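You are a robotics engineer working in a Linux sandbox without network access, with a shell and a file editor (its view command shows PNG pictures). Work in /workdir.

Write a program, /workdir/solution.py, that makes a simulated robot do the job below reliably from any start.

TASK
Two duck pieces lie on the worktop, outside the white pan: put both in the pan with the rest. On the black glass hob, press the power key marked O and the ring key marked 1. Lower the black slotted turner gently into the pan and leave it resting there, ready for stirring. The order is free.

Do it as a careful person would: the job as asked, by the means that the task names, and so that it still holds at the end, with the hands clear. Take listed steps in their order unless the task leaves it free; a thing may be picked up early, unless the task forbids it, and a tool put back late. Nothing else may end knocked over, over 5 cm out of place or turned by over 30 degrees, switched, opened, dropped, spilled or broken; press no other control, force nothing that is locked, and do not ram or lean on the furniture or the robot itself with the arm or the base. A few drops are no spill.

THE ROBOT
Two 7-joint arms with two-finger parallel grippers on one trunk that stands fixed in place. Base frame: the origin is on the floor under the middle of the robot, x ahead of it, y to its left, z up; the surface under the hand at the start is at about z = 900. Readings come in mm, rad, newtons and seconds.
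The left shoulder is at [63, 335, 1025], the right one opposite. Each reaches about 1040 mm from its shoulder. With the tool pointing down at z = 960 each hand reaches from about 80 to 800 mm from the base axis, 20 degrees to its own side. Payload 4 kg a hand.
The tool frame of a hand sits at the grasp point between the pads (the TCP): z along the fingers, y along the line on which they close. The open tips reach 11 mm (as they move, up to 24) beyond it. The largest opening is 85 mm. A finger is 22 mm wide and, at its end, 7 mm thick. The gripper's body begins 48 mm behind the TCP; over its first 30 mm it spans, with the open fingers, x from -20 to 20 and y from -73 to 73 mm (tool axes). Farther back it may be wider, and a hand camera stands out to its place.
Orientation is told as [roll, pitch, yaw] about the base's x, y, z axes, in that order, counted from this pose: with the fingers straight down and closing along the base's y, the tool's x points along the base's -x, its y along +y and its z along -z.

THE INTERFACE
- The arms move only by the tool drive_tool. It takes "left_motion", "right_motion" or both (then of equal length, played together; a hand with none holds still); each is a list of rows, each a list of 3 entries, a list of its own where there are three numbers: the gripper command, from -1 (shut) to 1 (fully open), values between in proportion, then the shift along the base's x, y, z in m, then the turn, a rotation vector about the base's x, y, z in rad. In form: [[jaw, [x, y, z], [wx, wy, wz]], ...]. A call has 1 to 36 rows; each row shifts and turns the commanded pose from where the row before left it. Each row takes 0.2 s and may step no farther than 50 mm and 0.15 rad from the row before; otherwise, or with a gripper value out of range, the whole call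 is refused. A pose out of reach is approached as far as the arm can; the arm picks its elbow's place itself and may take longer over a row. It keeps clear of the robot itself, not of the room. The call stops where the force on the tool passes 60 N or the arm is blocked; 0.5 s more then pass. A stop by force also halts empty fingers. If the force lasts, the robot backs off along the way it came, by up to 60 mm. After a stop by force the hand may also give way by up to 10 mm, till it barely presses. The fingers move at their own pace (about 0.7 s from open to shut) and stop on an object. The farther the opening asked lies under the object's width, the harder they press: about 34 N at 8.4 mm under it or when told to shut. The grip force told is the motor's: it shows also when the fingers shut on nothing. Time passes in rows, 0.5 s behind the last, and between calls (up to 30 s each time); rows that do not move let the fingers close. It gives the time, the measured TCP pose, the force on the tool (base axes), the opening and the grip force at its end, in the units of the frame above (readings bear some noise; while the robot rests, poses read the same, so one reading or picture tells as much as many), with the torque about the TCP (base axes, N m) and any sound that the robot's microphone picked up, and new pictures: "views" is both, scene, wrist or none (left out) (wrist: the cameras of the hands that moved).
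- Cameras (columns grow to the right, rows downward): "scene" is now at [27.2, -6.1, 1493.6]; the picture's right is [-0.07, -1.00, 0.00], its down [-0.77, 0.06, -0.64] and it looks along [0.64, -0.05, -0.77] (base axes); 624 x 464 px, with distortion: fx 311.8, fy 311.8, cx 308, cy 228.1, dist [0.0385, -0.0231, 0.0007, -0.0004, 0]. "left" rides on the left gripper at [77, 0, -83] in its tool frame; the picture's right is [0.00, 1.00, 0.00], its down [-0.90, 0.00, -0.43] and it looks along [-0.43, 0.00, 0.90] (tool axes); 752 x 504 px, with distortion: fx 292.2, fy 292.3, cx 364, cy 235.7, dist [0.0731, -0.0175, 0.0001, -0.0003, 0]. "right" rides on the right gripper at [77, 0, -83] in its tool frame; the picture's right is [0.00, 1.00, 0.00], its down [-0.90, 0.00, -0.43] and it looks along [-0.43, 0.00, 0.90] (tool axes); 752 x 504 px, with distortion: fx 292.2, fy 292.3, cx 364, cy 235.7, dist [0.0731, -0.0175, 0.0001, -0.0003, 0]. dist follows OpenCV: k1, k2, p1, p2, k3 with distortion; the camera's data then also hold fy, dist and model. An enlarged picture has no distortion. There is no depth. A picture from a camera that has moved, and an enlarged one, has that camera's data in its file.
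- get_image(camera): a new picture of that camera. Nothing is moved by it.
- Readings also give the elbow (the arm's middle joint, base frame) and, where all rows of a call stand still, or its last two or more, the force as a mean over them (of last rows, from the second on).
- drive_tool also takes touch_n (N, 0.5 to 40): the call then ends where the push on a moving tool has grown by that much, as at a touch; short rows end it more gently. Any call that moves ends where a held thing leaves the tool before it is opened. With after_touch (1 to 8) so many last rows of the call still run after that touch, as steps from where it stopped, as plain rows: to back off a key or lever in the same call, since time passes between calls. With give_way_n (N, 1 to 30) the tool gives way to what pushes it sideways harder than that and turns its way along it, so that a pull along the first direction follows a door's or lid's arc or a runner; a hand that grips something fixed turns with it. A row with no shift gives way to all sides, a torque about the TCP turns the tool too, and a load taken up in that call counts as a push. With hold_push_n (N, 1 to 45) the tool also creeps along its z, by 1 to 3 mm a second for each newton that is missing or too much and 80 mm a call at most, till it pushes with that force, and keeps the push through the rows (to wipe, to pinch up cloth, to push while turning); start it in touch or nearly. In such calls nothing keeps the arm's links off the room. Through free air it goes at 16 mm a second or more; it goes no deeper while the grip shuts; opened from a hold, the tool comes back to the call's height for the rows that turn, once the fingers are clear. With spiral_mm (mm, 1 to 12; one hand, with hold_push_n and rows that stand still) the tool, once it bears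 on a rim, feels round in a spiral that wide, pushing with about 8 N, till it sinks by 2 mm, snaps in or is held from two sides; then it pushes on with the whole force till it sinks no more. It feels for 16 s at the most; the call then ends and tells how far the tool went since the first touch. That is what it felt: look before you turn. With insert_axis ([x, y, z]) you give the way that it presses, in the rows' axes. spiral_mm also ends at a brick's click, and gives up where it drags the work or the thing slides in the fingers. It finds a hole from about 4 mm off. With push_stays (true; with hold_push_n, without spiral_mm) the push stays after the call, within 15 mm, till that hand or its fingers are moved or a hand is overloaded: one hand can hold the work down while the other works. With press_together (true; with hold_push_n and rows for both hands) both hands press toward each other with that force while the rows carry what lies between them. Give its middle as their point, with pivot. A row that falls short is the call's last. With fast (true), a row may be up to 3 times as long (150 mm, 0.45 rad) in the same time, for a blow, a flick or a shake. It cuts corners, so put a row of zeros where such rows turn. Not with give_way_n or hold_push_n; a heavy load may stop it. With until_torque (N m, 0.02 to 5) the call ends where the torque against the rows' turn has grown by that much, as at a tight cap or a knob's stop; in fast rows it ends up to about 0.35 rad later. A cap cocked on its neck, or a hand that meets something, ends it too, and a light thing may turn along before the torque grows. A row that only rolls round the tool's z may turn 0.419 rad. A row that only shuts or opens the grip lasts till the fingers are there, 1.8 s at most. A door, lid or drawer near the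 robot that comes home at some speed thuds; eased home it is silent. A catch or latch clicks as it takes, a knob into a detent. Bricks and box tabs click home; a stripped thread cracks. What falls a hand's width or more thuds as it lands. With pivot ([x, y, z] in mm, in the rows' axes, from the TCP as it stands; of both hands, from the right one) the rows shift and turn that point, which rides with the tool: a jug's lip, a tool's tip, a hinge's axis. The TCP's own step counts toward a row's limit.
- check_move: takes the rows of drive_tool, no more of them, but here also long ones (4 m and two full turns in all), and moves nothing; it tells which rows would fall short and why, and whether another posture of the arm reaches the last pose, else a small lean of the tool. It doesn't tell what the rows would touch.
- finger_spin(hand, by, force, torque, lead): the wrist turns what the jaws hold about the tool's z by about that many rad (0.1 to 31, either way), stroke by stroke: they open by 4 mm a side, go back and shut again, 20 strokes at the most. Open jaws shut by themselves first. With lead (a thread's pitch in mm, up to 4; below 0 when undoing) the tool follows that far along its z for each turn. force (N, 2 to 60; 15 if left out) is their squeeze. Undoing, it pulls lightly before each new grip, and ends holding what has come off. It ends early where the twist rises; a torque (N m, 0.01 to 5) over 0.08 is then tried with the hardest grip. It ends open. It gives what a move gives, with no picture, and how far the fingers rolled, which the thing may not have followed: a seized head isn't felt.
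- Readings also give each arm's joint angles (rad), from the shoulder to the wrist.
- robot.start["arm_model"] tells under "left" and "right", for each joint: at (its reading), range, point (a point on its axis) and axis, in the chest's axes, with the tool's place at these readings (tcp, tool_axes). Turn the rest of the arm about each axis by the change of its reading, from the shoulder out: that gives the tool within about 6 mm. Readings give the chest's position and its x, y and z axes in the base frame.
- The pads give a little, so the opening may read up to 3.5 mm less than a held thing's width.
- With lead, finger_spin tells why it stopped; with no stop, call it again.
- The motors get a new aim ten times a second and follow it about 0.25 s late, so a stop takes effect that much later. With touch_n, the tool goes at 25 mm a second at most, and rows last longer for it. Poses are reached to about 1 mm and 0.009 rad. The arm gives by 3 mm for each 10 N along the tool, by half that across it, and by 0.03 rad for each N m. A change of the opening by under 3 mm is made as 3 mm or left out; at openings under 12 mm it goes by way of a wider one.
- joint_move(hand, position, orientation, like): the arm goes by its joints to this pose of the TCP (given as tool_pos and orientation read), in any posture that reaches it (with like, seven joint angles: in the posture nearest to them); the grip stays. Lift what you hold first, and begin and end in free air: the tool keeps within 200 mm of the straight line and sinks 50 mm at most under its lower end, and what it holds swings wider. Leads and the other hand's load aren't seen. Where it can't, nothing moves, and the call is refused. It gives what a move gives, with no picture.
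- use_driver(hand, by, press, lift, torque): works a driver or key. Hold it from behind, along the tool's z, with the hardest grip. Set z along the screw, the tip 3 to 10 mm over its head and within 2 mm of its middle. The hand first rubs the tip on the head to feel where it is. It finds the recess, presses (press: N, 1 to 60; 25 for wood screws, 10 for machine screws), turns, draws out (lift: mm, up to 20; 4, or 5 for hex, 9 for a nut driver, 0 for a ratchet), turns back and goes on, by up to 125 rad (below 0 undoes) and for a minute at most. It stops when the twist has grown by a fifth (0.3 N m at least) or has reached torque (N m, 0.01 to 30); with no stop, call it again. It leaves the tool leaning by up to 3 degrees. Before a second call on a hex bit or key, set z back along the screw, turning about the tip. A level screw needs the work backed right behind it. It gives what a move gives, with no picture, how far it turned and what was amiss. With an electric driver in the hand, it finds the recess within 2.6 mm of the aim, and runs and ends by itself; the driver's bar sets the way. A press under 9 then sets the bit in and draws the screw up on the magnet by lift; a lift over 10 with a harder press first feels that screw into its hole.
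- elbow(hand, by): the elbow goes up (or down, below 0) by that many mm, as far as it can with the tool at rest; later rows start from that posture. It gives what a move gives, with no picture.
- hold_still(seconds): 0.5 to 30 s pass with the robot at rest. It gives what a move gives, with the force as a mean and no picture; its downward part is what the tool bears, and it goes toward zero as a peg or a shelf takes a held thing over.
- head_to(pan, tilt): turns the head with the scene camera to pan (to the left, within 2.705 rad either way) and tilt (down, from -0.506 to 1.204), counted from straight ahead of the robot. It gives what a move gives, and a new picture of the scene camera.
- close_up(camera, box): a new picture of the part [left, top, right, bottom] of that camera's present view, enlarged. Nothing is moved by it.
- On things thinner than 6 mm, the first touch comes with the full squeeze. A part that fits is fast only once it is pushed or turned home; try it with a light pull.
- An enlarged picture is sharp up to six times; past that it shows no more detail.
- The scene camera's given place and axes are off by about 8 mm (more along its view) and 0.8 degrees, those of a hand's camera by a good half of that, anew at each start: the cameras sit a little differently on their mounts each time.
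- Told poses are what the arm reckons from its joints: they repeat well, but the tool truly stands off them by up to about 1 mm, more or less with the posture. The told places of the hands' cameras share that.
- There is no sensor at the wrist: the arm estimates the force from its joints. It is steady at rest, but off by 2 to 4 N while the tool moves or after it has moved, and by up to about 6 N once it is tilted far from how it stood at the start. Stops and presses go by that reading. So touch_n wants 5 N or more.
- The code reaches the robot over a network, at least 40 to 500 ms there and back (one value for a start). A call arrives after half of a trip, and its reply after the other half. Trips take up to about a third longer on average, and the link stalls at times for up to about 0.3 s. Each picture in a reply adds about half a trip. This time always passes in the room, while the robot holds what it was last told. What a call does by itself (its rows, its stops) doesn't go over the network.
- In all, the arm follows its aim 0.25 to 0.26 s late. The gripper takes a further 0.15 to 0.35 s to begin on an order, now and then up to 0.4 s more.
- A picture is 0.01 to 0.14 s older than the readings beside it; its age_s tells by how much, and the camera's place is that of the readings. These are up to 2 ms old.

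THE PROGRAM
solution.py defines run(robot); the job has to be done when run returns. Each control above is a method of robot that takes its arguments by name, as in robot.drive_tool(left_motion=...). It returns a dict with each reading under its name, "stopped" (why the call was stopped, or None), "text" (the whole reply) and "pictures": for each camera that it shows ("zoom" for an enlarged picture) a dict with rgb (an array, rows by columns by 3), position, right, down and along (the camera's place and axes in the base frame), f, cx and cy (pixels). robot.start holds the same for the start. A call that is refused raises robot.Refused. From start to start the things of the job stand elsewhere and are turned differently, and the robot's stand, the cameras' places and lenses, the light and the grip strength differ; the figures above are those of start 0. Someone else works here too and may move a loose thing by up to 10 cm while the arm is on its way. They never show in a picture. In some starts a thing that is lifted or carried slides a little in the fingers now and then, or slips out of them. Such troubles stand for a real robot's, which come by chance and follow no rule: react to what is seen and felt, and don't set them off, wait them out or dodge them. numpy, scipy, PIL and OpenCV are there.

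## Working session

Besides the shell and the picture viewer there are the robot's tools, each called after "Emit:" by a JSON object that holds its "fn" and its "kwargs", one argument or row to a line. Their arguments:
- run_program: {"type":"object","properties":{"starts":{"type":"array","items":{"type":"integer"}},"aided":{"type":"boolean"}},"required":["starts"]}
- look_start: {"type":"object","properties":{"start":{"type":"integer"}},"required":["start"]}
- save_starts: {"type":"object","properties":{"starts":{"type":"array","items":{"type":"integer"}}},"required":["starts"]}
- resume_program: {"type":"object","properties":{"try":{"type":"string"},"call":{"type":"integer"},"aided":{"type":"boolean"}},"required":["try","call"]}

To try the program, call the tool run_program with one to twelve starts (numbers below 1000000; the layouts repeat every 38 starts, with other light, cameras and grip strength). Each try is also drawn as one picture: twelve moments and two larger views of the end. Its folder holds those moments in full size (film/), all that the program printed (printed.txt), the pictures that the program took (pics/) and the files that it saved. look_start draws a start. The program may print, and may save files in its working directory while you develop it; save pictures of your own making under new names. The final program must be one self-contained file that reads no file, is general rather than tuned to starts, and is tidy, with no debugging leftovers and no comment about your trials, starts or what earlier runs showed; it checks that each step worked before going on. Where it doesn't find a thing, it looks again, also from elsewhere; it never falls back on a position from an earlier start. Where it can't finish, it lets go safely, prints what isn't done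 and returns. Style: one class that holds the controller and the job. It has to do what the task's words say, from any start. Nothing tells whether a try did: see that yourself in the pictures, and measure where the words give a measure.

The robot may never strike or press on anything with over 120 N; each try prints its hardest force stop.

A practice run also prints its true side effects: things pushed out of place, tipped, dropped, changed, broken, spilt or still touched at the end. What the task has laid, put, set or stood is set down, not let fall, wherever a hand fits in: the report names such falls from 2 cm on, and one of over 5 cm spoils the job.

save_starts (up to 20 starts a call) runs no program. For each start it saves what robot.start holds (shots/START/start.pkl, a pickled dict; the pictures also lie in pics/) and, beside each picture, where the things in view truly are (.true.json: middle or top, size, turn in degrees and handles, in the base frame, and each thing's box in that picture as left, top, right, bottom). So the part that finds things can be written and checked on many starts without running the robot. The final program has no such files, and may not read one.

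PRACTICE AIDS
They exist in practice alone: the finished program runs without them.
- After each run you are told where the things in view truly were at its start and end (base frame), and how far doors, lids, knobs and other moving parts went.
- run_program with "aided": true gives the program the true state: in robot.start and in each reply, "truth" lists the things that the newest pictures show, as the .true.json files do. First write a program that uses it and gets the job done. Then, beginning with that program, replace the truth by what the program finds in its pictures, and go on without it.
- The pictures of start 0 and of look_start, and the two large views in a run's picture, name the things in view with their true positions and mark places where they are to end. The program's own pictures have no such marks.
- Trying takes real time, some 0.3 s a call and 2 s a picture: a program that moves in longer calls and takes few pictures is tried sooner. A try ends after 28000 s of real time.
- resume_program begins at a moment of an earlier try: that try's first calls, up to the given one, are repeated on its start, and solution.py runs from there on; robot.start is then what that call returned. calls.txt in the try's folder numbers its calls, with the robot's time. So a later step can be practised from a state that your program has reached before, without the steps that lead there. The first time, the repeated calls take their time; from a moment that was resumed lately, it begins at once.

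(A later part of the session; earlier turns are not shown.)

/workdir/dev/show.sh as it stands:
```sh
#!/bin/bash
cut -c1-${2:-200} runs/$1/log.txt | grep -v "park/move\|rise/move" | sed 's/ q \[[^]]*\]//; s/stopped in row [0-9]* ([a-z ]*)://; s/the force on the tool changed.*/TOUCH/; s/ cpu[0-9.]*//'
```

Emit:
{"fn": "run_program", "kwargs": {
  "starts": [42,39,40,43,46,49,51,54,59,63],
  "aided": true
}}

```text
start 42: the program ran to its end; ended at 291 s after 141 calls; force stops 0; side effects: none; picture: runs/017_start42/film.png
truly, at the start (base frame, mm): duck piece middle [274.0, 45.0, 914.0], turned -11.0 degrees; shallow casserole pan middle [786.0, -158.0, 934.0], turned -90.0 degrees; duck piece middle [373.0, -157.0, 912.0], turned 119.0 degrees; hob power key middle [524.0, -40.0, 905.0], slid to -0.0 (shut 0.0, open 2.0); left zone key middle [524.0, -190.0, 905.0], slid to -0.0 (shut 0.0, open 2.0); slotted turner middle [660.0, 140.0, 916.0], turned -178.0 degrees; minus key middle [524.0, -85.0, 905.0], slid to -0.0 (shut 0.0, open 2.0); plus key middle [524.0, -125.0, 905.0], slid to -0.0 (shut 0.0, open 2.0); steel mixing bowl middle [615.0, 350.0, 950.0], turned -90.0 degrees; middle zone key middle [524.0, -245.0, 905.0], slid to -0.0 (shut 0.0, open 2.0); right zone key middle [524.0, -300.0, 905.0], slid to -0.0 (shut 0.0, open 2.0)
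truly, at the end (base frame, mm): duck piece middle [807.0, -194.0, 926.0], turned -114.0 degrees; shallow casserole pan middle [786.0, -158.0, 934.0], turned -90.0 degrees; duck piece middle [740.0, -190.0, 926.0], turned 81.0 degrees; hob power key middle [524.0, -40.0, 905.0], slid to -0.0 (shut 0.0, open 2.0); left zone key middle [524.0, -190.0, 905.0], slid to -0.0 (shut 0.0, open 2.0); slotted turner middle [739.0, -173.0, 955.0], turned 13.0 degrees; measuring jug middle [600.0, 665.0, 972.0], turned -102.0 degrees; wire skimmer middle [677.0, -612.0, 916.0], turned -114.0 degrees; whisk middle [650.0, 520.0, 927.0], turned 178.0 degrees; steel mixing bowl middle [615.0, 350.0, 950.0], turned -90.0 degrees; spoon rest middle [643.0, -375.0, 915.0], turned -89.0 degrees; right zone key middle [524.0, -300.0, 905.0], slid to -0.0 (shut 0.0, open 2.0); kettle switch middle [739.0, 680.0, 938.0], turned to 0.0 degrees (shut 0.0, open 14.0); kettle lid middle [841.0, 639.0, 1115.0], turned to -0.0 degrees (shut 0.0, open 82.0); middle zone key middle [524.0, -245.0, 905.0], slid to -0.0 (shut 0.0, open 2.0); kettle middle [820.0, 621.0, 1014.0], turned -140.0 degrees
truly, parts that move: hob power key slides from 0 (shut) to 2 (open) mm: -0 at the start, -0 to 1.4 on the way, -0 at the end; left zone key slides from 0 (shut) to 2 (open) mm: -0 at the start, -0 to 1.4 on the way, -0 at the end; minus key slides from 0 (shut) to 2 (open) mm: -0 at the start, -0 to -0 on the way, -0 at the end; plus key slides from 0 (shut) to 2 (open) mm: -0 at the start, -0 to -0 on the way, -0 at the end; middle zone key slides from 0 (shut) to 2 (open) mm: -0 at the start, -0 to -0 on the way, -0 at the end; right zone key slides from 0 (shut) to 2 (open) mm: -0 at the start, -0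 to -0 on the way, -0 at the end; kettle switch turns from 0 (shut) to 14 (open) degrees: 0 at the start, 0 to 0 on the way, 0 at the end; kettle lid turns from 0 (shut) to 82 (open) degrees: -0 at the start, -0 to -0 on the way, -0 at the end
Turner: it slipped out of the fingers
All done.

start 39: the program ran to its end; ended at 244 s after 112 calls; force stops 0; side effects: none; picture: runs/017_start39/film.png
truly, at the start (base frame, mm): duck piece middle [359.0, 72.0, 914.0], turned -92.0 degrees; shallow casserole pan middle [835.0, -158.0, 934.0], turned -90.0 degrees; duck piece middle [417.0, 100.0, 912.0], turned -91.0 degrees; hob power key middle [574.0, -40.0, 905.0], slid to -0.0 (shut 0.0, open 2.0); left zone key middle [574.0, -190.0, 905.0], slid to -0.0 (shut 0.0, open 2.0); slotted turner middle [691.0, 109.0, 916.0], turned -6.0 degrees; plus key middle [574.0, -125.0, 905.0], slid to -0.0 (shut 0.0, open 2.0); middle zone key middle [574.0, -245.0, 905.0], slid to -0.0 (shut 0.0, open 2.0); minus key middle [574.0, -85.0, 905.0], slid to -0.0 (shut 0.0, open 2.0); right zone key middle [574.0, -300.0, 905.0], slid to -0.0 (shut 0.0, open 2.0); steel mixing bowl middle [665.0, 350.0, 950.0], turned -90.0 degrees
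truly, at the end (base frame, mm): duck piece middle [882.0, -182.0, 927.0], turned -129.0 degrees; shallow casserole pan middle [835.0, -158.0, 934.0], turned -90.0 degrees; duck piece middle [816.0, -188.0, 922.0], turned -138.0 degrees; hob power key middle [574.0, -40.0, 905.0], slid to -0.0 (shut 0.0, open 2.0); left zone key middle [574.0, -190.0, 905.0], slid to -0.0 (shut 0.0, open 2.0); slotted turner middle [789.0, -169.0, 954.0], turned 13.0 degrees; measuring jug middle [650.0, 665.0, 972.0], turned -102.0 degrees; steel mixing bowl middle [665.0, 350.0, 950.0], turned -90.0 degrees; wire skimmer middle [726.0, -612.0, 916.0], turned -114.0 degrees; whisk middle [700.0, 520.0, 927.0], turned 178.0 degrees; right zone key middle [574.0, -300.0, 905.0], slid to -0.0 (shut 0.0, open 2.0); spoon rest middle [693.0, -375.0, 915.0], turned -89.0 degrees; kettle switch middle [789.0, 680.0, 938.0], turned to 0.0 degrees (shut 0.0, open 14.0); middle zone key middle [574.0, -245.0, 905.0], slid to -0.0 (shut 0.0, open 2.0); top pan drawer unit pan drawer middle [589.0, -400.0, 776.0], slid to 0.0 (shut 0.0, open 635.0)
truly, parts that move: hob power key slides from 0 (shut) to 2 (open) mm: -0 at the start, -0 to 1.5 on the way, -0 at the end; left zone key slides from 0 (shut) to 2 (open) mm: -0 at the start, -0 to 1.4 on the way, -0 at the end; plus key slides from 0 (shut) to 2 (open) mm: -0 at the start, -0 to -0 on the way, -0 at the end; middle zone key slides from 0 (shut) to 2 (open) mm: -0 at the start, -0 to -0 on the way, -0 at the end; minus key slides from 0 (shut) to 2 (open) mm: -0 at the start, -0 to -0 on the way, -0 at the end; right zone key slides from 0 (shut) to 2 (open) mm: -0 at the start, -0 to -0 on the way, -0 at the end; top pan drawer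 unit pan drawer slides from 0 (shut) to 635 (open) mm: 0 at the start, 0 to 0 on the way, 0 at the end; kettle switch turns from 0 (shut) to 14 (open) degrees: 0 at the start, 0 to 0 on the way, 0 at the end
All done.

start 40: the program ran to its end; ended at 245 s after 115 calls; force stops 0; side effects: none; picture: runs/017_start40/film.png
truly, at the start (base frame, mm): duck piece middle [373.0, -64.0, 914.0], turned 92.0 degrees; shallow casserole pan middle [836.0, -108.0, 934.0], turned -90.0 degrees; duck piece middle [315.0, 53.0, 912.0], turned 174.0 degrees; hob power key middle [574.0, 10.0, 905.0], slid to -0.0 (shut 0.0, open 2.0); left zone key middle [574.0, -140.0, 905.0], slid to -0.0 (shut 0.0, open 2.0); slotted turner middle [576.0, 157.0, 916.0], turned 3.0 degrees; middle zone key middle [574.0, -195.0, 905.0], slid to -0.0 (shut 0.0, open 2.0); right zone key middle [574.0, -250.0, 905.0], slid to -0.0 (shut 0.0, open 2.0); plus key middle [574.0, -75.0, 905.0], slid to -0.0 (shut 0.0, open 2.0); minus key middle [574.0, -35.0, 905.0], slid to -0.0 (shut 0.0, open 2.0); duck piece middle [730.0, -133.0, 921.0], turned -90.0 degrees; duck piece middle [745.0, -188.0, 921.0], turned -90.0 degrees; spoon rest middle [693.0, -325.0, 915.0], turned -89.0 degrees; duck piece middle [751.0, -104.0, 919.0], turned -90.0 degrees; duck piece middle [755.0, -151.0, 923.0], turned -90.0 degrees; duck piece middle [734.0, -43.0, 924.0], turned -90.0 degrees
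truly, at the end (base frame, mm): duck piece middle [798.0, -129.0, 923.0], turned 28.0 degrees; shallow casserole pan middle [836.0, -108.0, 934.0], turned -90.0 degrees; duck piece middle [857.0, -138.0, 923.0], turned 89.0 degrees; hob power key middle [574.0, 10.0, 905.0], slid to -0.0 (shut 0.0, open 2.0); left zone key middle [574.0, -140.0, 905.0], slid to -0.0 (shut 0.0, open 2.0); slotted turner middle [791.0, -119.0, 954.0], turned 18.0 degrees; measuring jug middle [650.0, 715.0, 972.0], turned -102.0 degrees; steel mixing bowl middle [665.0, 400.0, 950.0], turned -90.0 degrees; whisk middle [700.0, 570.0, 927.0], turned 178.0 degrees; wire skimmer middle [727.0, -562.0, 916.0], turned -114.0 degrees; right zone key middle [574.0, -250.0, 905.0], slid to -0.0 (shut 0.0, open 2.0); spoon rest middle [693.0, -325.0, 915.0], turned -89.0 degrees; trivet middle [650.0, -850.0, 909.0], turned -90.0 degrees; kettle switch middle [789.0, 730.0, 938.0], turned to 0.0 degrees (shut 0.0, open 14.0)
truly, parts that move: hob power key slides from 0 (shut) to 2 (open) mm: -0 at the start, -0 to 1.4 on the way, -0 at the end; left zone key slides from 0 (shut) to 2 (open) mm: -0 at the start, -0 to 1.4 on the way, -0 at the end; middle zone key slides from 0 (shut) to 2 (open) mm: -0 at the start, -0 to -0 on the way, -0 at the end; right zone key slides from 0 (shut) to 2 (open) mm: -0 at the start, -0 to -0 on the way, -0 at the end; plus key slides from 0 (shut) to 2 (open) mm: -0 at the start, -0 to -0 on the way, -0 at the end; minus key slides from 0 (shut) to 2 (open) mm: -0 at the start, -0 to -0 on the way, -0 at the end; kettle switch turns from 0 (shut) to 14 (open) degrees: 0 at the start, 0 to 0 on the way, 0 at the end; top drawer unit drawer slides from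 0 (shut) to 635 (open) mm: 0 at the start, 0 to 0 on the way, 0 at the end
All done.

start 43: the program ran to its end; ended at 215 s after 114 calls; force stops 0; side effects: none; picture: runs/017_start43/film.png
truly, at the start (base frame, mm): duck piece middle [432.0, -17.0, 914.0], turned -6.0 degrees; shallow casserole pan middle [835.0, -158.0, 934.0], turned -90.0 degrees; duck piece middle [509.0, -271.0, 912.0], turned -95.0 degrees; hob power key middle [574.0, -40.0, 905.0], slid to -0.0 (shut 0.0, open 2.0); left zone key middle [574.0, -190.0, 905.0], slid to -0.0 (shut 0.0, open 2.0); slotted turner middle [703.0, 103.0, 916.0], turned 1.0 degrees; middle zone key middle [574.0, -245.0, 905.0], slid to -0.0 (shut 0.0, open 2.0); right zone key middle [574.0, -300.0, 905.0], slid to -0.0 (shut 0.0, open 2.0); plus key middle [574.0, -125.0, 905.0], slid to -0.0 (shut 0.0, open 2.0); minus key middle [574.0, -85.0, 905.0], slid to -0.0 (shut 0.0, open 2.0); spoon rest middle [693.0, -375.0, 915.0], turned -89.0 degrees; duck piece middle [755.0, -201.0, 923.0], turned -90.0 degrees; duck piece middle [751.0, -155.0, 919.0], turned -90.0 degrees; duck piece middle [734.0, -94.0, 924.0], turned -90.0 degrees; duck piece middle [769.0, -255.0, 924.0], turned -90.0 degrees; steel mixing bowl middle [665.0, 350.0, 950.0], turned -90.0 degrees
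truly, at the end (base frame, mm): duck piece middle [823.0, -197.0, 924.0], turned 51.0 degrees; shallow casserole pan middle [835.0, -158.0, 934.0], turned -90.0 degrees; duck piece middle [804.0, -169.0, 924.0], turned -159.0 degrees; hob power key middle [574.0, -40.0, 905.0], slid to -0.0 (shut 0.0, open 2.0); left zone key middle [574.0, -190.0, 905.0], slid to -0.0 (shut 0.0, open 2.0); slotted turner middle [792.0, -169.0, 954.0], turned 12.0 degrees; measuring jug middle [650.0, 665.0, 972.0], turned -102.0 degrees; steel mixing bowl middle [665.0, 350.0, 950.0], turned -90.0 degrees; wire skimmer middle [726.0, -612.0, 916.0], turned -114.0 degrees; whisk middle [700.0, 520.0, 927.0], turned 178.0 degrees; right zone key middle [574.0, -300.0, 905.0], slid to -0.0 (shut 0.0, open 2.0); spoon rest middle [693.0, -375.0, 915.0], turned -89.0 degrees; kettle switch middle [789.0, 680.0, 938.0], turned to 0.0 degrees (shut 0.0, open 14.0); middle zone key middle [574.0, -245.0, 905.0], slid to -0.0 (shut 0.0, open 2.0); top pan drawer unit pan drawer middle [589.0, -400.0, 776.0], slid to 0.0 (shut 0.0, open 635.0)
truly, parts that move: hob power key slides from 0 (shut) to 2 (open) mm: -0 at the start, -0 to 1.4 on the way, -0 at the end; left zone key slides from 0 (shut) to 2 (open) mm: -0 at the start, -0 to 1.5 on the way, -0 at the end; middle zone key slides from 0 (shut) to 2 (open) mm: -0 at the start, -0 to -0 on the way, -0 at the end; right zone key slides from 0 (shut) to 2 (open) mm: -0 at the start, -0 to -0 on the way, -0 at the end; plus key slides from 0 (shut) to 2 (open) mm: -0 at the start, -0 to -0 on the way, -0 at the end; minus key slides from 0 (shut) to 2 (open) mm: -0 at the start, -0 to -0 on the way, -0 at the end; kettle switch turns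 from 0 (shut) to 14 (open) degrees: 0 at the start, 0 to 0 on the way, 0 at the end; top pan drawer unit pan drawer slides from 0 (shut) to 635 (open) mm: 0 at the start, 0 to 0 on the way, 0 at the end
All done.

start 46: the program ran to its end; ended at 223 s after 116 calls; force stops 0; side effects: none; picture: runs/017_start46/film.png
truly, at the start (base frame, mm): duck piece middle [303.0, -69.0, 914.0], turned 175.0 degrees; shallow casserole pan middle [785.0, -158.0, 934.0], turned -90.0 degrees; duck piece middle [466.0, 27.0, 912.0], turned -170.0 degrees; hob power key middle [524.0, -40.0, 905.0], slid to -0.0 (shut 0.0, open 2.0); left zone key middle [524.0, -190.0, 905.0], slid to -0.0 (shut 0.0, open 2.0); slotted turner middle [701.0, 119.0, 916.0], turned -1.0 degrees; middle zone key middle [524.0, -245.0, 905.0], slid to -0.0 (shut 0.0, open 2.0); plus key middle [524.0, -125.0, 905.0], slid to -0.0 (shut 0.0, open 2.0); minus key middle [524.0, -85.0, 905.0], slid to -0.0 (shut 0.0, open 2.0); right zone key middle [524.0, -300.0, 905.0], slid to -0.0 (shut 0.0, open 2.0); duck piece middle [680.0, -184.0, 921.0], turned -90.0 degrees; steel mixing bowl middle [615.0, 350.0, 950.0], turned -90.0 degrees; duck piece middle [684.0, -94.0, 924.0], turned -90.0 degrees
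truly, at the end (base frame, mm): duck piece middle [813.0, -187.0, 925.0], turned -134.0 degrees; shallow casserole pan middle [785.0, -158.0, 934.0], turned -90.0 degrees; duck piece middle [758.0, -191.0, 922.0], turned 94.0 degrees; hob power key middle [524.0, -40.0, 905.0], slid to -0.0 (shut 0.0, open 2.0); left zone key middle [524.0, -190.0, 905.0], slid to -0.0 (shut 0.0, open 2.0); slotted turner middle [734.0, -170.0, 955.0], turned 13.0 degrees; measuring jug middle [600.0, 665.0, 972.0], turned -102.0 degrees; wire skimmer middle [676.0, -612.0, 916.0], turned -114.0 degrees; whisk middle [650.0, 520.0, 927.0], turned 178.0 degrees; steel mixing bowl middle [615.0, 350.0, 950.0], turned -90.0 degrees; spoon rest middle [643.0, -375.0, 915.0], turned -89.0 degrees; right zone key middle [524.0, -300.0, 905.0], slid to -0.0 (shut 0.0, open 2.0); kettle switch middle [739.0, 680.0, 938.0], turned to 0.0 degrees (shut 0.0, open 14.0); kettle lid middle [842.0, 639.0, 1115.0], turned to -0.0 degrees (shut 0.0, open 82.0); middle zone key middle [524.0, -245.0, 905.0], slid to -0.0 (shut 0.0, open 2.0); kettle middle [820.0, 621.0, 1014.0], turned -140.0 degrees
truly, parts that move: hob power key slides from 0 (shut) to 2 (open) mm: -0 at the start, -0 to 1.4 on the way, -0 at the end; left zone key slides from 0 (shut) to 2 (open) mm: -0 at the start, -0 to 1.4 on the way, -0 at the end; middle zone key slides from 0 (shut) to 2 (open) mm: -0 at the start, -0 to -0 on the way, -0 at the end; plus key slides from 0 (shut) to 2 (open) mm: -0 at the start, -0 to -0 on the way, -0 at the end; minus key slides from 0 (shut) to 2 (open) mm: -0 at the start, -0 to -0 on the way, -0 at the end; right zone key slides from 0 (shut) to 2 (open) mm: -0 at the start, -0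 to -0 on the way, -0 at the end; kettle switch turns from 0 (shut) to 14 (open) degrees: 0 at the start, 0 to 0 on the way, 0 at the end; kettle lid turns from 0 (shut) to 82 (open) degrees: -0 at the start, -0 to -0 on the way, -0 at the end
All done.

start 49: the program ran to its end; ended at 268 s after 130 calls; force stops 0; side effects: none; picture: runs/017_start49/film.png
truly, at the start (base frame, mm): duck piece middle [437.0, 102.0, 914.0], turned 25.0 degrees; shallow casserole pan middle [785.0, -108.0, 934.0], turned -90.0 degrees; duck piece middle [460.0, -185.0, 912.0], turned -19.0 degrees; hob power key middle [524.0, 10.0, 905.0], slid to -0.0 (shut 0.0, open 2.0); left zone key middle [524.0, -140.0, 905.0], slid to -0.0 (shut 0.0, open 2.0); slotted turner middle [681.0, 224.0, 916.0], turned 178.0 degrees; minus key middle [524.0, -35.0, 905.0], slid to -0.0 (shut 0.0, open 2.0); plus key middle [524.0, -75.0, 905.0], slid to -0.0 (shut 0.0, open 2.0); middle zone key middle [524.0, -195.0, 905.0], slid to -0.0 (shut 0.0, open 2.0); right zone key middle [524.0, -250.0, 905.0], slid to -0.0 (shut 0.0, open 2.0); duck piece middle [684.0, -44.0, 924.0], turned -90.0 degrees; duck piece middle [714.0, -5.0, 924.0], turned -90.0 degrees; steel mixing bowl middle [615.0, 400.0, 950.0], turned -90.0 degrees; duck piece middle [706.0, -41.0, 920.0], turned -90.0 degrees; duck piece middle [680.0, -134.0, 921.0], turned -90.0 degrees
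truly, at the end (base frame, mm): duck piece middle [763.0, -137.0, 924.0], turned 34.0 degrees; shallow casserole pan middle [785.0, -108.0, 934.0], turned -90.0 degrees; duck piece middle [805.0, -146.0, 924.0], turned -77.0 degrees; hob power key middle [524.0, 10.0, 905.0], slid to -0.0 (shut 0.0, open 2.0); left zone key middle [524.0, -140.0, 905.0], slid to -0.0 (shut 0.0, open 2.0); slotted turner middle [740.0, -120.0, 955.0], turned 17.0 degrees; measuring jug middle [600.0, 715.0, 972.0], turned -102.0 degrees; steel mixing bowl middle [615.0, 400.0, 950.0], turned -90.0 degrees; wire skimmer middle [676.0, -562.0, 916.0], turned -114.0 degrees; whisk middle [650.0, 570.0, 927.0], turned 178.0 degrees; spoon rest middle [643.0, -325.0, 915.0], turned -89.0 degrees; kettle switch middle [739.0, 730.0, 938.0], turned to 0.0 degrees (shut 0.0, open 14.0); trivet middle [600.0, -850.0, 909.0], turned -90.0 degrees; right zone key middle [524.0, -250.0, 905.0], slid to -0.0 (shut 0.0, open 2.0); kettle lid middle [842.0, 689.0, 1115.0], turned to -0.0 degrees (shut 0.0, open 82.0); kettle middle [820.0, 671.0, 1014.0], turned -140.0 degrees
truly, parts that move: hob power key slides from 0 (shut) to 2 (open) mm: -0 at the start, -0 to 1.4 on the way, -0 at the end; left zone key slides from 0 (shut) to 2 (open) mm: -0 at the start, -0 to 1.2 on the way, -0 at the end; minus key slides from 0 (shut) to 2 (open) mm: -0 at the start, -0 to -0 on the way, -0 at the end; plus key slides from 0 (shut) to 2 (open) mm: -0 at the start, -0 to -0 on the way, -0 at the end; middle zone key slides from 0 (shut) to 2 (open) mm: -0 at the start, -0 to -0 on the way, -0 at the end; right zone key slides from 0 (shut) to 2 (open) mm: -0 at the start, -0 to -0 on the way, -0 at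 the end; kettle switch turns from 0 (shut) to 14 (open) degrees: 0 at the start, 0 to 0 on the way, 0 at the end; kettle lid turns from 0 (shut) to 82 (open) degrees: -0 at the start, -0 to -0 on the way, -0 at the end
All done.

start 51: the program ran to its end; ended at 221 s after 108 calls; force stops 0; side effects: none; picture: runs/017_start51/film.png
truly, at the start (base frame, mm): duck piece middle [247.0, -74.0, 914.0], turned 132.0 degrees; shallow casserole pan middle [785.0, -158.0, 934.0], turned -90.0 degrees; duck piece middle [328.0, -219.0, 912.0], turned -78.0 degrees; hob power key middle [524.0, -40.0, 905.0], slid to -0.0 (shut 0.0, open 2.0); left zone key middle [524.0, -190.0, 905.0], slid to -0.0 (shut 0.0, open 2.0); slotted turner middle [568.0, 148.0, 916.0], turned 18.0 degrees; right zone key middle [524.0, -300.0, 905.0], slid to -0.0 (shut 0.0, open 2.0); middle zone key middle [524.0, -245.0, 905.0], slid to -0.0 (shut 0.0, open 2.0); minus key middle [524.0, -85.0, 905.0], slid to -0.0 (shut 0.0, open 2.0); plus key middle [524.0, -125.0, 905.0], slid to -0.0 (shut 0.0, open 2.0); spoon rest middle [643.0, -375.0, 915.0], turned -89.0 degrees; duck piece middle [714.0, -55.0, 924.0], turned -90.0 degrees; duck piece middle [695.0, -238.0, 921.0], turned -90.0 degrees; duck piece middle [706.0, -91.0, 920.0], turned -90.0 degrees; duck piece middle [680.0, -184.0, 921.0], turned -90.0 degrees; duck piece middle [719.0, -255.0, 924.0], turned -90.0 degrees
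truly, at the end (base frame, mm): duck piece middle [748.0, -157.0, 929.0], turned 173.0 degrees; shallow casserole pan middle [785.0, -158.0, 934.0], turned -90.0 degrees; duck piece middle [767.0, -188.0, 922.0], turned -141.0 degrees; hob power key middle [524.0, -40.0, 905.0], slid to -0.0 (shut 0.0, open 2.0); left zone key middle [524.0, -190.0, 905.0], slid to -0.0 (shut 0.0, open 2.0); slotted turner middle [738.0, -169.0, 955.0], turned 13.0 degrees; measuring jug middle [600.0, 665.0, 972.0], turned -102.0 degrees; wire skimmer middle [676.0, -612.0, 916.0], turned -114.0 degrees; whisk middle [650.0, 520.0, 927.0], turned 178.0 degrees; steel mixing bowl middle [615.0, 350.0, 950.0], turned -90.0 degrees; spoon rest middle [643.0, -375.0, 915.0], turned -89.0 degrees; right zone key middle [524.0, -300.0, 905.0], slid to -0.0 (shut 0.0, open 2.0); kettle switch middle [739.0, 680.0, 938.0], turned to 0.0 degrees (shut 0.0, open 14.0); kettle lid middle [842.0, 639.0, 1115.0], turned to -0.0 degrees (shut 0.0, open 82.0); middle zone key middle [524.0, -245.0, 905.0], slid to -0.0 (shut 0.0, open 2.0); kettle middle [820.0, 621.0, 1014.0], turned -140.0 degrees
truly, parts that move: hob power key slides from 0 (shut) to 2 (open) mm: -0 at the start, -0 to 1.1 on the way, -0 at the end; left zone key slides from 0 (shut) to 2 (open) mm: -0 at the start, -0 to 1.4 on the way, -0 at the end; right zone key slides from 0 (shut) to 2 (open) mm: -0 at the start, -0 to -0 on the way, -0 at the end; middle zone key slides from 0 (shut) to 2 (open) mm: -0 at the start, -0 to -0 on the way, -0 at the end; minus key slides from 0 (shut) to 2 (open) mm: -0 at the start, -0 to -0 on the way, -0 at the end; plus key slides from 0 (shut) to 2 (open) mm: -0 at the start, -0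 to -0 on the way, -0 at the end; kettle switch turns from 0 (shut) to 14 (open) degrees: 0 at the start, 0 to 0 on the way, 0 at the end; kettle lid turns from 0 (shut) to 82 (open) degrees: -0 at the start, -0 to -0 on the way, -0 at the end
All done.

start 54: the program ran to its end; ended at 205 s after 109 calls; force stops 0; side effects: none; picture: runs/017_start54/film.png
truly, at the start (base frame, mm): duck piece middle [368.0, -16.0, 914.0], turned 47.0 degrees; shallow casserole pan middle [785.0, -208.0, 934.0], turned -90.0 degrees; duck piece middle [448.0, -199.0, 912.0], turned 25.0 degrees; hob power key middle [524.0, -90.0, 905.0], slid to -0.0 (shut 0.0, open 2.0); left zone key middle [524.0, -240.0, 905.0], slid to -0.0 (shut 0.0, open 2.0); slotted turner middle [658.0, 117.0, 916.0], turned -2.0 degrees; plus key middle [524.0, -175.0, 905.0], slid to -0.0 (shut 0.0, open 2.0); middle zone key middle [524.0, -295.0, 905.0], slid to -0.0 (shut 0.0, open 2.0); minus key middle [524.0, -135.0, 905.0], slid to -0.0 (shut 0.0, open 2.0); right zone key middle [524.0, -350.0, 905.0], slid to -0.0 (shut 0.0, open 2.0); duck piece middle [680.0, -234.0, 921.0], turned -90.0 degrees; steel mixing bowl middle [615.0, 300.0, 950.0], turned -90.0 degrees; duck piece middle [684.0, -144.0, 924.0], turned -90.0 degrees; duck piece middle [695.0, -288.0, 921.0], turned -90.0 degrees; duck piece middle [701.0, -205.0, 919.0], turned -90.0 degrees; duck piece middle [705.0, -251.0, 923.0], turned -90.0 degrees
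truly, at the end (base frame, mm): duck piece middle [764.0, -245.0, 924.0], turned 53.0 degrees; shallow casserole pan middle [785.0, -208.0, 934.0], turned -90.0 degrees; duck piece middle [833.0, -222.0, 928.0], turned 82.0 degrees; hob power key middle [524.0, -90.0, 905.0], slid to -0.0 (shut 0.0, open 2.0); left zone key middle [524.0, -240.0, 905.0], slid to -0.0 (shut 0.0, open 2.0); slotted turner middle [734.0, -216.0, 955.0], turned 10.0 degrees; measuring jug middle [600.0, 615.0, 972.0], turned -102.0 degrees; right zone key middle [524.0, -350.0, 905.0], slid to -0.0 (shut 0.0, open 2.0); wire skimmer middle [676.0, -662.0, 916.0], turned -114.0 degrees; whisk middle [650.0, 470.0, 927.0], turned 178.0 degrees; spoon rest middle [643.0, -425.0, 915.0], turned -89.0 degrees; kettle switch middle [739.0, 630.0, 938.0], turned to 0.0 degrees (shut 0.0, open 14.0); steel mixing bowl middle [615.0, 300.0, 950.0], turned -90.0 degrees; middle zone key middle [524.0, -295.0, 905.0], slid to -0.0 (shut 0.0, open 2.0); kettle lid middle [842.0, 589.0, 1115.0], turned to -0.0 degrees (shut 0.0, open 82.0); top pan drawer unit pan drawer middle [539.0, -450.0, 776.0], slid to 0.0 (shut 0.0, open 635.0)
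truly, parts that move: hob power key slides from 0 (shut) to 2 (open) mm: -0 at the start, -0 to 1.5 on the way, -0 at the end; left zone key slides from 0 (shut) to 2 (open) mm: -0 at the start, -0 to 1.5 on the way, -0 at the end; plus key slides from 0 (shut) to 2 (open) mm: -0 at the start, -0 to -0 on the way, -0 at the end; middle zone key slides from 0 (shut) to 2 (open) mm: -0 at the start, -0 to -0 on the way, -0 at the end; minus key slides from 0 (shut) to 2 (open) mm: -0 at the start, -0 to -0 on the way, -0 at the end; right zone key slides from 0 (shut) to 2 (open) mm: -0 at the start, -0 to -0 on the way, -0 at the end; kettle switch turns from 0 (shut) to 14 (open) degrees: 0 at the start, 0 to 0 on the way, 0 at the end; top pan drawer unit pan drawer slides from 0 (shut) to 635 (open) mm: 0 at the start, 0 to 0 on the way, 0 at the end
All done.

start 59: the program ran to its end; ended at 208 s after 111 calls; force stops 0; side effects: none; picture: runs/017_start59/film.png
truly, at the start (base frame, mm): duck piece middle [339.0, 135.0, 914.0], turned -44.0 degrees; shallow casserole pan middle [785.0, -108.0, 934.0], turned -90.0 degrees; duck piece middle [394.0, -225.0, 912.0], turned -29.0 degrees; hob power key middle [524.0, 10.0, 905.0], slid to -0.0 (shut 0.0, open 2.0); left zone key middle [524.0, -140.0, 905.0], slid to -0.0 (shut 0.0, open 2.0); slotted turner middle [641.0, 170.0, 916.0], turned 16.0 degrees; middle zone key middle [524.0, -195.0, 905.0], slid to -0.0 (shut 0.0, open 2.0); right zone key middle [524.0, -250.0, 905.0], slid to -0.0 (shut 0.0, open 2.0); plus key middle [524.0, -75.0, 905.0], slid to -0.0 (shut 0.0, open 2.0); minus key middle [524.0, -35.0, 905.0], slid to -0.0 (shut 0.0, open 2.0); duck piece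 middle [680.0, -134.0, 921.0], turned -90.0 degrees; duck piece middle [695.0, -188.0, 921.0], turned -90.0 degrees; spoon rest middle [643.0, -325.0, 915.0], turned -89.0 degrees; duck piece middle [705.0, -151.0, 923.0], turned -90.0 degrees; duck piece middle [701.0, -105.0, 919.0], turned -90.0 degrees; duck piece middle [684.0, -44.0, 924.0], turned -90.0 degrees
truly, at the end (base frame, mm): duck piece middle [766.0, -143.0, 924.0], turned -134.0 degrees; shallow casserole pan middle [785.0, -108.0, 934.0], turned -90.0 degrees; duck piece middle [759.0, -117.0, 924.0], turned -131.0 degrees; hob power key middle [524.0, 10.0, 905.0], slid to -0.0 (shut 0.0, open 2.0); left zone key middle [524.0, -140.0, 905.0], slid to -0.0 (shut 0.0, open 2.0); slotted turner middle [736.0, -128.0, 955.0], turned 17.0 degrees; measuring jug middle [600.0, 715.0, 972.0], turned -102.0 degrees; steel mixing bowl middle [615.0, 400.0, 950.0], turned -90.0 degrees; whisk middle [650.0, 570.0, 927.0], turned 178.0 degrees; wire skimmer middle [676.0, -562.0, 916.0], turned -114.0 degrees; spoon rest middle [643.0, -325.0, 915.0], turned -89.0 degrees; kettle switch middle [739.0, 730.0, 938.0], turned to 0.0 degrees (shut 0.0, open 14.0); trivet middle [600.0, -850.0, 909.0], turned -90.0 degrees; right zone key middle [524.0, -250.0, 905.0], slid to -0.0 (shut 0.0, open 2.0); kettle lid middle [842.0, 689.0, 1115.0], turned to -0.0 degrees (shut 0.0, open 82.0); kettle middle [820.0, 671.0, 1014.0], turned -140.0 degrees
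truly, parts that move: hob power key slides from 0 (shut) to 2 (open) mm: -0 at the start, -0 to 1.4 on the way, -0 at the end; left zone key slides from 0 (shut) to 2 (open) mm: -0 at the start, -0 to 1.4 on the way, -0 at the end; middle zone key slides from 0 (shut) to 2 (open) mm: -0 at the start, -0 to -0 on the way, -0 at the end; right zone key slides from 0 (shut) to 2 (open) mm: -0 at the start, -0 to -0 on the way, -0 at the end; plus key slides from 0 (shut) to 2 (open) mm: -0 at the start, -0 to -0 on the way, -0 at the end; minus key slides from 0 (shut) to 2 (open) mm: -0 at the start, -0 to -0 on the way, -0 at the end; kettle switch turns from 0 (shut) to 14 (open) degrees: 0 at the start, 0 to 0 on the way, 0 at the end; kettle lid turns from 0 (shut) to 82 (open) degrees: -0 at the start, -0 to -0 on the way, -0 at the end
All done.

start 63: the program ran to its end; ended at 252 s after 117 calls; force stops 0; side effects: none; picture: runs/017_start63/film.png
truly, at the start (base frame, mm): duck piece middle [385.0, 63.0, 914.0], turned 138.0 degrees; shallow casserole pan middle [785.0, -208.0, 934.0], turned -90.0 degrees; duck piece middle [264.0, -39.0, 912.0], turned -91.0 degrees; hob power key middle [524.0, -90.0, 905.0], slid to -0.0 (shut 0.0, open 2.0); left zone key middle [524.0, -240.0, 905.0], slid to -0.0 (shut 0.0, open 2.0); slotted turner middle [632.0, 120.0, 916.0], turned -4.0 degrees; middle zone key middle [524.0, -295.0, 905.0], slid to -0.0 (shut 0.0, open 2.0); plus key middle [524.0, -175.0, 905.0], slid to -0.0 (shut 0.0, open 2.0); right zone key middle [524.0, -350.0, 905.0], slid to -0.0 (shut 0.0, open 2.0); minus key middle [524.0, -135.0, 905.0], slid to -0.0 (shut 0.0, open 2.0); duck piece middle [680.0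, -234.0, 921.0], turned -90.0 degrees; duck piece middle [695.0, -288.0, 921.0], turned -90.0 degrees; duck piece middle [684.0, -144.0, 924.0], turned -90.0 degrees; steel mixing bowl middle [615.0, 300.0, 950.0], turned -90.0 degrees; duck piece middle [701.0, -205.0, 919.0], turned -90.0 degrees; duck piece middle [705.0, -251.0, 923.0], turned -90.0 degrees
truly, at the end (base frame, mm): duck piece middle [763.0, -246.0, 924.0], turned 38.0 degrees; shallow casserole pan middle [785.0, -208.0, 934.0], turned -90.0 degrees; duck piece middle [755.0, -215.0, 926.0], turned 113.0 degrees; hob power key middle [524.0, -90.0, 905.0], slid to -0.0 (shut 0.0, open 2.0); left zone key middle [524.0, -240.0, 905.0], slid to -0.0 (shut 0.0, open 2.0); slotted turner middle [740.0, -216.0, 955.0], turned 10.0 degrees; measuring jug middle [600.0, 615.0, 972.0], turned -102.0 degrees; right zone key middle [524.0, -350.0, 905.0], slid to -0.0 (shut 0.0, open 2.0); wire skimmer middle [676.0, -662.0, 916.0], turned -114.0 degrees; whisk middle [650.0, 470.0, 927.0], turned 178.0 degrees; spoon rest middle [643.0, -425.0, 915.0], turned -89.0 degrees; kettle switch middle [739.0, 630.0, 938.0], turned to 0.0 degrees (shut 0.0, open 14.0); steel mixing bowl middle [615.0, 300.0, 950.0], turned -90.0 degrees; middle zone key middle [524.0, -295.0, 905.0], slid to -0.0 (shut 0.0, open 2.0); kettle lid middle [842.0, 589.0, 1115.0], turned to -0.0 degrees (shut 0.0, open 82.0); top pan drawer unit pan drawer middle [539.0, -450.0, 776.0], slid to 0.0 (shut 0.0, open 635.0)
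truly, parts that move: hob power key slides from 0 (shut) to 2 (open) mm: -0 at the start, -0 to 1.4 on the way, -0 at the end; left zone key slides from 0 (shut) to 2 (open) mm: -0 at the start, -0 to 1.4 on the way, -0 at the end; middle zone key slides from 0 (shut) to 2 (open) mm: -0 at the start, -0 to -0 on the way, -0 at the end; plus key slides from 0 (shut) to 2 (open) mm: -0 at the start, -0 to -0 on the way, -0 at the end; right zone key slides from 0 (shut) to 2 (open) mm: -0 at the start, -0 to -0 on the way, -0 at the end; minus key slides from 0 (shut) to 2 (open) mm: -0 at the start, -0 to -0 on the way, -0 at the end; kettle switch turns from 0 (shut) to 14 (open) degrees: 0 at the start, 0 to 0 on the way, 0 at the end; top pan drawer unit pan drawer slides from 0 (shut) to 635 (open) mm: 0 at the start, 0 to 0 on the way, 0 at the end
All done.
```

```bash
cd /workdir; dev/show.sh 017_start42 150 | grep -v "TRUE duck" | grep -B26 -A32 "PRINT Turner" | grep -v "find_turner (\|joint_move"
```

```text
58 120s rt489 r place_duck/lower 22 [795.8, -198.2, 938.7] F [-0.6, 1.2, 2.1] w 19.8 g 6.6  
59 121s rt549 r release/set_opening 1 [795.8, -198.2, 938.6] F [-0.8, 1.2, 2.2] w 29.4 g 0.1  
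61 124s rt601 r look_down/move 7 [752.4, -172.4, 1089.2] F [-0.5, -0.8, 0.7] w 85.1 g 0.0  
   find_pan (shot12) -> (0.42 [786,-164,963] 0.00)
   map_pan () -> 506
   find_ducks (shot13) -> ()
   plan_turner_grip () -> (left ([691,132,927] R(-0,15,0)) 48.00 False)
67 136s rt627 l look_down/move 14 [650.7, 132.7, 1125.5] F [-2.7, -2.0, 0.7] w 85.1 g 0.0  
   plan_turner_grip () -> (left ([703,143,927] R(3,15,0)) 48.00 False)
69 140s rt636 l pick_turner/move 6 [702.0, 142.4, 1040.5] F [-2.1, 0.6, -0.4] w 85.1 g 0.0  
71 143s rt643 l pick_turner/move 3 [704.6, 142.5, 1024.2] F [-1.4, 1.2, 1.1] w 48.3 g 0.1  
72 145s rt646 l reach_down/move 6 [703.6, 142.1, 961.1] F [-2.1, 0.0, -0.5] w 48.3 g 0.1  
73 150s rt653 l reach_down/lower 21 [704.1, 141.5, 927.1] F [-1.2, -0.1, 0.8] w 48.3 g 0.0  
74 150s rt655 l reach_down/lower 1 [704.2, 141.5, 927.5] F [-1.4, -0.1, 0.8] w 48.3 g 0.1  
75 152s rt658 l pick_turner/set_opening 1 [704.2, 142.0, 926.8] F [-1.6, -0.4, -0.4] w 19.8 g 26.6  
      TRUE slotted 336.0 [660.0, 139.0, 916.0] -178.0 0 [900.0, 932.0]
76 155s rt663 l lift_turner/move 10 [703.7, 142.2, 1041.3] F [-0.4, 0.6, -1.2] w 0.0 g 17.8 stopped in row 10 
      TRUE slotted 336.0 [685.0, 136.0, 922.0] -176.0 6 [888.0, 955.0]
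PRINT Turner: it slipped out of the fingers
77 156s rt665 l release/set_opening 1 [703.8, 142.3, 1041.3] F [-0.6, 0.0, -0.9] w 17.9 g 0.1  
      TRUE slotted 336.0 [687.0, 135.0, 916.0] -176.0 0 [900.0, 932.0]
   plan_turner_grip () -> (left ([700,129,927] R(4,15,0)) 48.00 False)
81 167s rt686 l look_down/move 15 [658.6, 126.5, 1124.9] F [-1.4, 0.1, -0.3] w 84.8 g 0.0  
   plan_turner_grip () -> (left ([729,140,927] R(4,15,0)) 48.00 False)
83 171s rt695 l pick_turner/move 6 [728.6, 139.4, 1040.6] F [-1.2, -0.3, 0.9] w 84.8 g 0.1  
85 174s rt702 l pick_turner/move 3 [734.2, 138.5, 1024.2] F [-1.0, -0.7, 0.9] w 48.0 g 0.0  
86 176s rt705 l reach_down/move 6 [732.9, 138.8, 962.2] F [-1.1, -0.5, -0.8] w 48.0 g 0.1  
87 181s rt712 l reach_down/lower 22 [733.7, 138.8, 926.8] F [-0.1, -0.9, 0.9] w 48.0 g 0.0  
88 182s rt714 l reach_down/lower 1 [733.8, 138.9, 927.1] F [-0.1, -1.0, 1.0] w 48.0 g 0.1  
89 183s rt717 l pick_turner/set_opening 1 [733.5, 138.5, 926.6] F [-1.1, -0.9, -0.5] w 20.5 g 26.9  
      TRUE slotted 336.0 [686.0, 134.0, 916.0] -176.0 0 [900.0, 932.0]
90 186s rt723 l lift_turner/move 10 [733.8, 138.6, 1040.0] F [-1.2, -0.2, -1.1] w 20.5 g 26.8  
      TRUE slotted 336.0 [686.0, 135.0, 1029.0] -176.0 0 [1013.0, 1045.0]
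91 190s rt731 l set_down/move 20 [328.8, 95.4, 1039.9] F [0.0, 0.0, -0.4] w 20.5 g 26.6  
      TRUE slotted 336.0 [352.0, 135.0, 1029.0] 60.0 1 [1010.0, 1047.0]
92 193s rt736 l set_down/move 8 [330.0, 94.1, 951.5] F [-0.8, -0.2, 1.6] w 20.5 g 26.9  
      TRUE slotted 336.0 [353.0, 134.0, 940.0] 60.0 1 [922.0, 958.0]
93 197s rt743 l set_down/lower 17 [329.7, 93.9, 926.7] F [0.5, -0.5, 2.7] w 20.5 g 26.5  
      TRUE slotted 336.0 [353.0, 134.0, 916.0] 60.0 0 [899.0, 933.0]
94 198s rt746 l release/set_opening 1 [329.8, 94.3, 926.1] F [-0.3, 0.1, 2.5] w 40.6 g 0.1  
      TRUE slotted 336.0 [353.0, 134.0, 916.0] 60.0 0 [900.0, 932.0]
```

View /workdir/runs/017_start42/film.png

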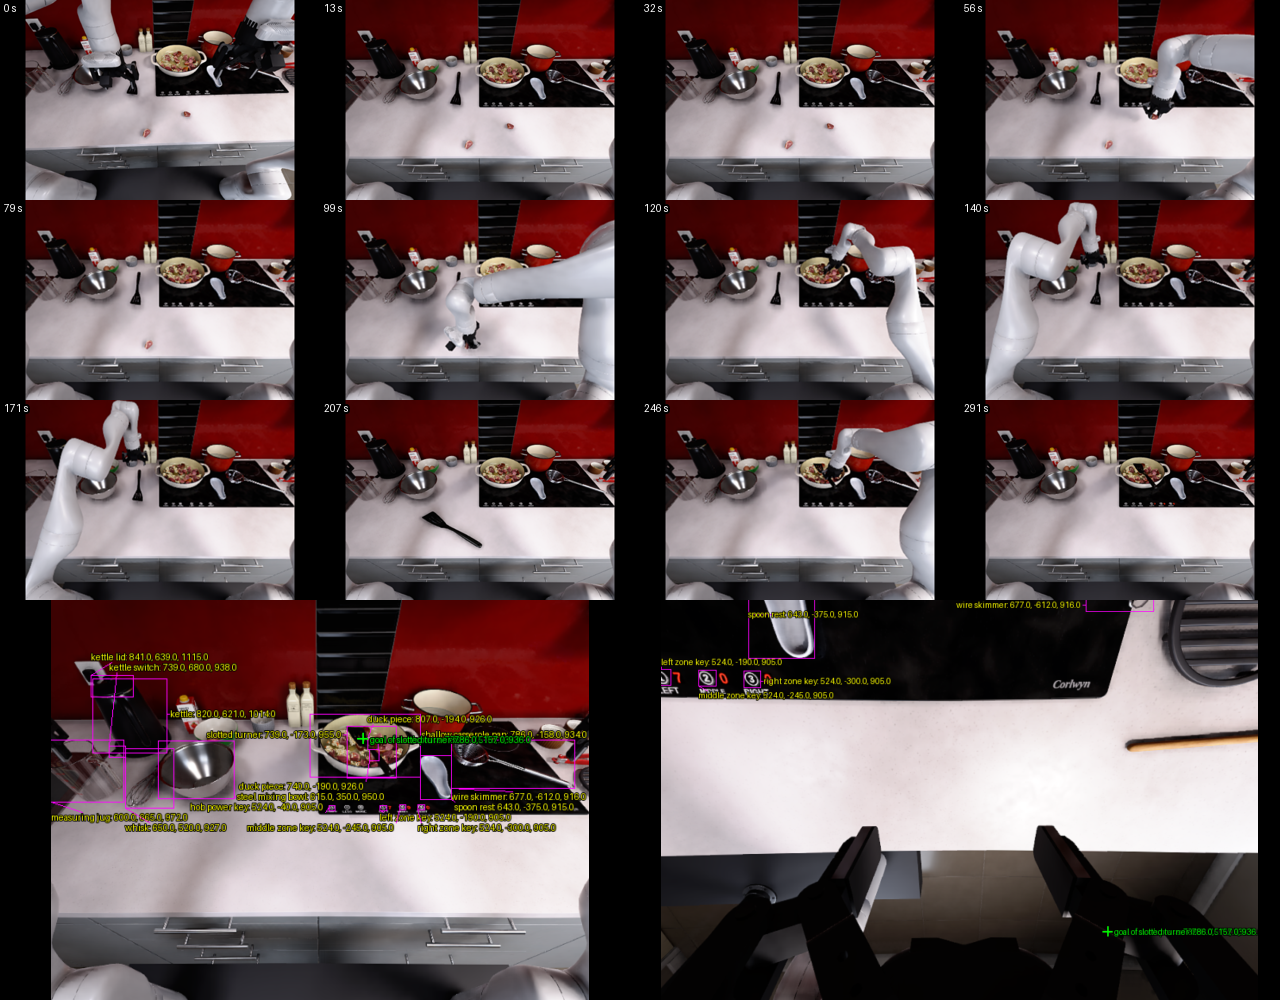

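```bash
cd /workdir; grep -l "slipped\|creeping" runs/*/log.txt; dev/show.sh 016_start66 150 | grep -B12 -A4 "PRINT Duck"; grep -h "left the" runs/*/log.txt | sed 's/ q \[[^]]*\]//' | cut -c1-260
```

```text
runs/012_start29/log.txt
runs/012_start3/log.txt
runs/012_start34/log.txt
runs/016_start66/log.txt
runs/017_start42/log.txt
46 95s rt402 r reach_down/move 5 [266.5, -179.4, 958.8] F [0.8, 0.6, 2.8] w 61.2 g 0.1  
47 100s rt407 r reach_down/lower 21 [266.7, -179.3, 925.6] F [0.1, 2.3, 1.4] w 61.2 g 0.0  
48 100s rt408 r reach_down/lower 1 [266.7, -179.4, 924.2] F [-0.6, 1.7, 1.7] w 61.2 g 0.0  
49 102s rt410 r close_lightly/set_opening 1 [266.8, -179.3, 924.2] F [-0.5, 1.7, 1.6] w 40.4 g 0.1  
50 103s rt411 r close_lightly/set_opening 2 [266.8, -179.3, 924.2] F [-0.6, 1.7, 1.5] w 38.0 g 0.0  
      TRUE duck pi 31.0 [268.0, -182.0, 912.0] -70.0 0 [900.0, 925.0]
51 105s rt413 r close_lightly/set_opening 2 [266.8, -179.3, 924.2] F [-0.7, 1.7, 1.5] w 36.4 g 0.1  
      TRUE duck pi 31.0 [268.0, -181.0, 912.0] -71.0 0 [900.0, 925.0]
52 106s rt415 r close_lightly/set_opening 2 [266.8, -179.3, 924.2] F [-0.7, 1.7, 1.5] w 34.8 g 0.0  
      TRUE duck pi 31.0 [269.0, -181.0, 912.0] -72.0 0 [900.0, 925.0]
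53 108s rt417 r close_lightly/set_opening 2 [266.8, -179.3, 924.2] F [-0.7, 1.6, 1.5] w 34.0 g 0.0  
54 110s rt420 r close_lightly/set_opening 2 [266.7, -179.2, 924.4] F [-0.9, 1.8, 2.3] w 30.8 g 33.3  
PRINT Duck piece: it slipped out of the fingers
58 118s rt429 r joint_move [449.5, -559.6, 1159.8] 
   find_ducks (shot11) -> (([263,-185,914] ~))
60 123s rt435 r look_down/move 13 [244.3, -200.2, 1060.1] F [1.2, 1.2, 0.1] w 84.8 g 0.1  
   find_ducks (shot12) -> (([265,-180,914] ~))
34 66s r rise/move 5 [315.6, 51.6, 979.2] F [0.9, 0.3, 0.7] w 0.0 stopped in row 4 (right hand): the held thing left the tool; the commanded pose is now the measured one 
47 90s r rise/move 5 [317.2, 52.9, 985.1] F [-0.8, 0.1, -0.5] w 0.0 stopped in row 4 (right hand): the held thing left the tool; the commanded pose is now the measured one 
29 60s rt66 r rise/move 6 [287.4, -60.9, 994.5] F [-1.5, 0.6, 2.0] w 29.3 g 0.1 stopped in row 5 (right hand): the held thing left the tool; the commanded pose is now the measured one 
50 96s rt103 r rise/move 6 [301.6, -62.0, 989.6] F [-0.7, 0.4, 1.3] w 29.3 g 0.0 stopped in row 5 (right hand): the held thing left the tool; the commanded pose is now the measured one 
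96 201s rt532 r look_down/move 10 [687.4, -133.8, 1080.3] F [-1.0, 0.6, -0.1] w 0.0 g 30.7 stopped in row 9 (right hand): the held thing left the tool; the commanded pose is now the measured one 
82 165s rt399 r pick_turner/move 10 [641.6, 175.5, 1020.2] F [0.5, -0.5, -0.1] w 0.0 g 21.9 stopped in row 8 (right hand): the held thing left the tool; the commanded pose is now the measured one 
5 166s rt552 r <module>/run 4 [642.9, 176.0, 991.0] F [-0.3, -0.7, -0.9] w 0.0 g 22.3 stopped in row 1 (right hand): the held thing left the tool; the commanded pose is now the measured one 
51 239s rt689 r <module>/run 4 [643.9, 154.4, 988.0] F [1.2, -1.3, 0.4] w 0.0 g 19.2 stopped in row 4 (right hand): the held thing left the tool; the commanded pose is now the measured one 
82 157s rt210 r <module>/run 2 [284.5, -58.4, 938.1] F [-0.5, -1.1, 0.7] w 29.6 g 0.0 stopped in row 2 (right hand): the held thing left the tool; the commanded pose is now the measured one 
27 59s rt58 r close_lightly/set_opening 2 [325.5, -197.6, 924.3] F [-3.7, -2.5, 0.0] w 20.0 g 9.1 stopped in row 2 (right hand): the held thing left the tool; the commanded pose is now the measured one 
57 117s rt398 r close_lightly/set_opening 2 [252.6, -244.7, 924.3] F [-2.1, 0.1, 0.9] w 28.5 g 9.0 stopped in row 2 (right hand): the held thing left the tool; the commanded pose is now the measured one 
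54 108s rt380 r close_lightly/set_opening 2 [244.6, -232.1, 924.6] F [-0.3, 0.5, -0.5] w 29.3 g 5.0 stopped in row 2 (right hand): the held thing left the tool; the commanded pose is now the measured one 
27 57s rt59 r close_lightly/set_opening 2 [363.6, 21.2, 924.4] F [1.1, 1.9, 0.7] w 20.4 g 4.4 stopped in row 2 (right hand): the held thing left the tool; the commanded pose is now the measured one 
55 110s rt421 r rise/move 6 [266.7, -179.5, 937.6] F [1.4, 0.8, -0.5] w 32.4 g 0.1 stopped in row 2 (right hand): the held thing left the tool; the commanded pose is now the measured one 
27 54s rt57 r close_lightly/set_opening 2 [283.0, -58.7, 924.2] F [2.2, -0.8, 0.2] w 31.3 g 4.1 stopped in row 2 (right hand): the held thing left the tool; the commanded pose is now the measured one 
27 63s rt64 r close_lightly/set_opening 2 [422.9, 99.3, 925.0] F [0.1, -0.2, 0.5] w 30.3 g 7.5 stopped in row 2 (right hand): the held thing left the tool; the commanded pose is now the measured one 
28 63s rt63 r close_lightly/set_opening 2 [371.6, -68.4, 924.3] F [-0.1, -0.1, 0.4] w 20.0 g 9.2 stopped in row 2 (right hand): the held thing left the tool; the commanded pose is now the measured one 
76 155s rt663 l lift_turner/move 10 [703.7, 142.2, 1041.3] F [-0.4, 0.6, -1.2] w 0.0 g 17.8 stopped in row 10 (left hand): the held thing left the tool; the commanded pose is now the measured one 
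58 114s rt408 r close_lightly/set_opening 2 [307.5, -71.6, 924.1] F [-0.9, -0.5, -0.2] w 20.4 g 11.4 stopped in row 2 (right hand): the held thing left the tool; the commanded pose is now the measured one 
26 57s rt56 r close_lightly/set_opening 2 [435.3, 108.1, 924.7] F [0.3, 0.1, -0.2] w 20.0 g 5.3 stopped in row 2 (right hand): the held thing left the tool; the commanded pose is now the measured one 
53 106s rt355 r close_lightly/set_opening 2 [458.2, -179.2, 924.2] F [-0.9, -0.5, -1.4] w 30.8 g 5.8 stopped in row 2 (right hand): the held thing left the tool; the commanded pose is now the measured one 
29 66s rt64 r close_lightly/set_opening 2 [381.7, 60.6, 924.7] F [-0.6, -1.6, -0.2] w 20.4 g 8.8 stopped in row 2 (right hand): the held thing left the tool; the commanded pose is now the measured one 
59 128s rt409 r close_lightly/set_opening 2 [266.9, -37.6, 923.9] F [0.2, -0.2, 1.9] w 28.8 g 5.1 stopped in row 2 (right hand): the held thing left the tool; the commanded pose is now the measured one 
```

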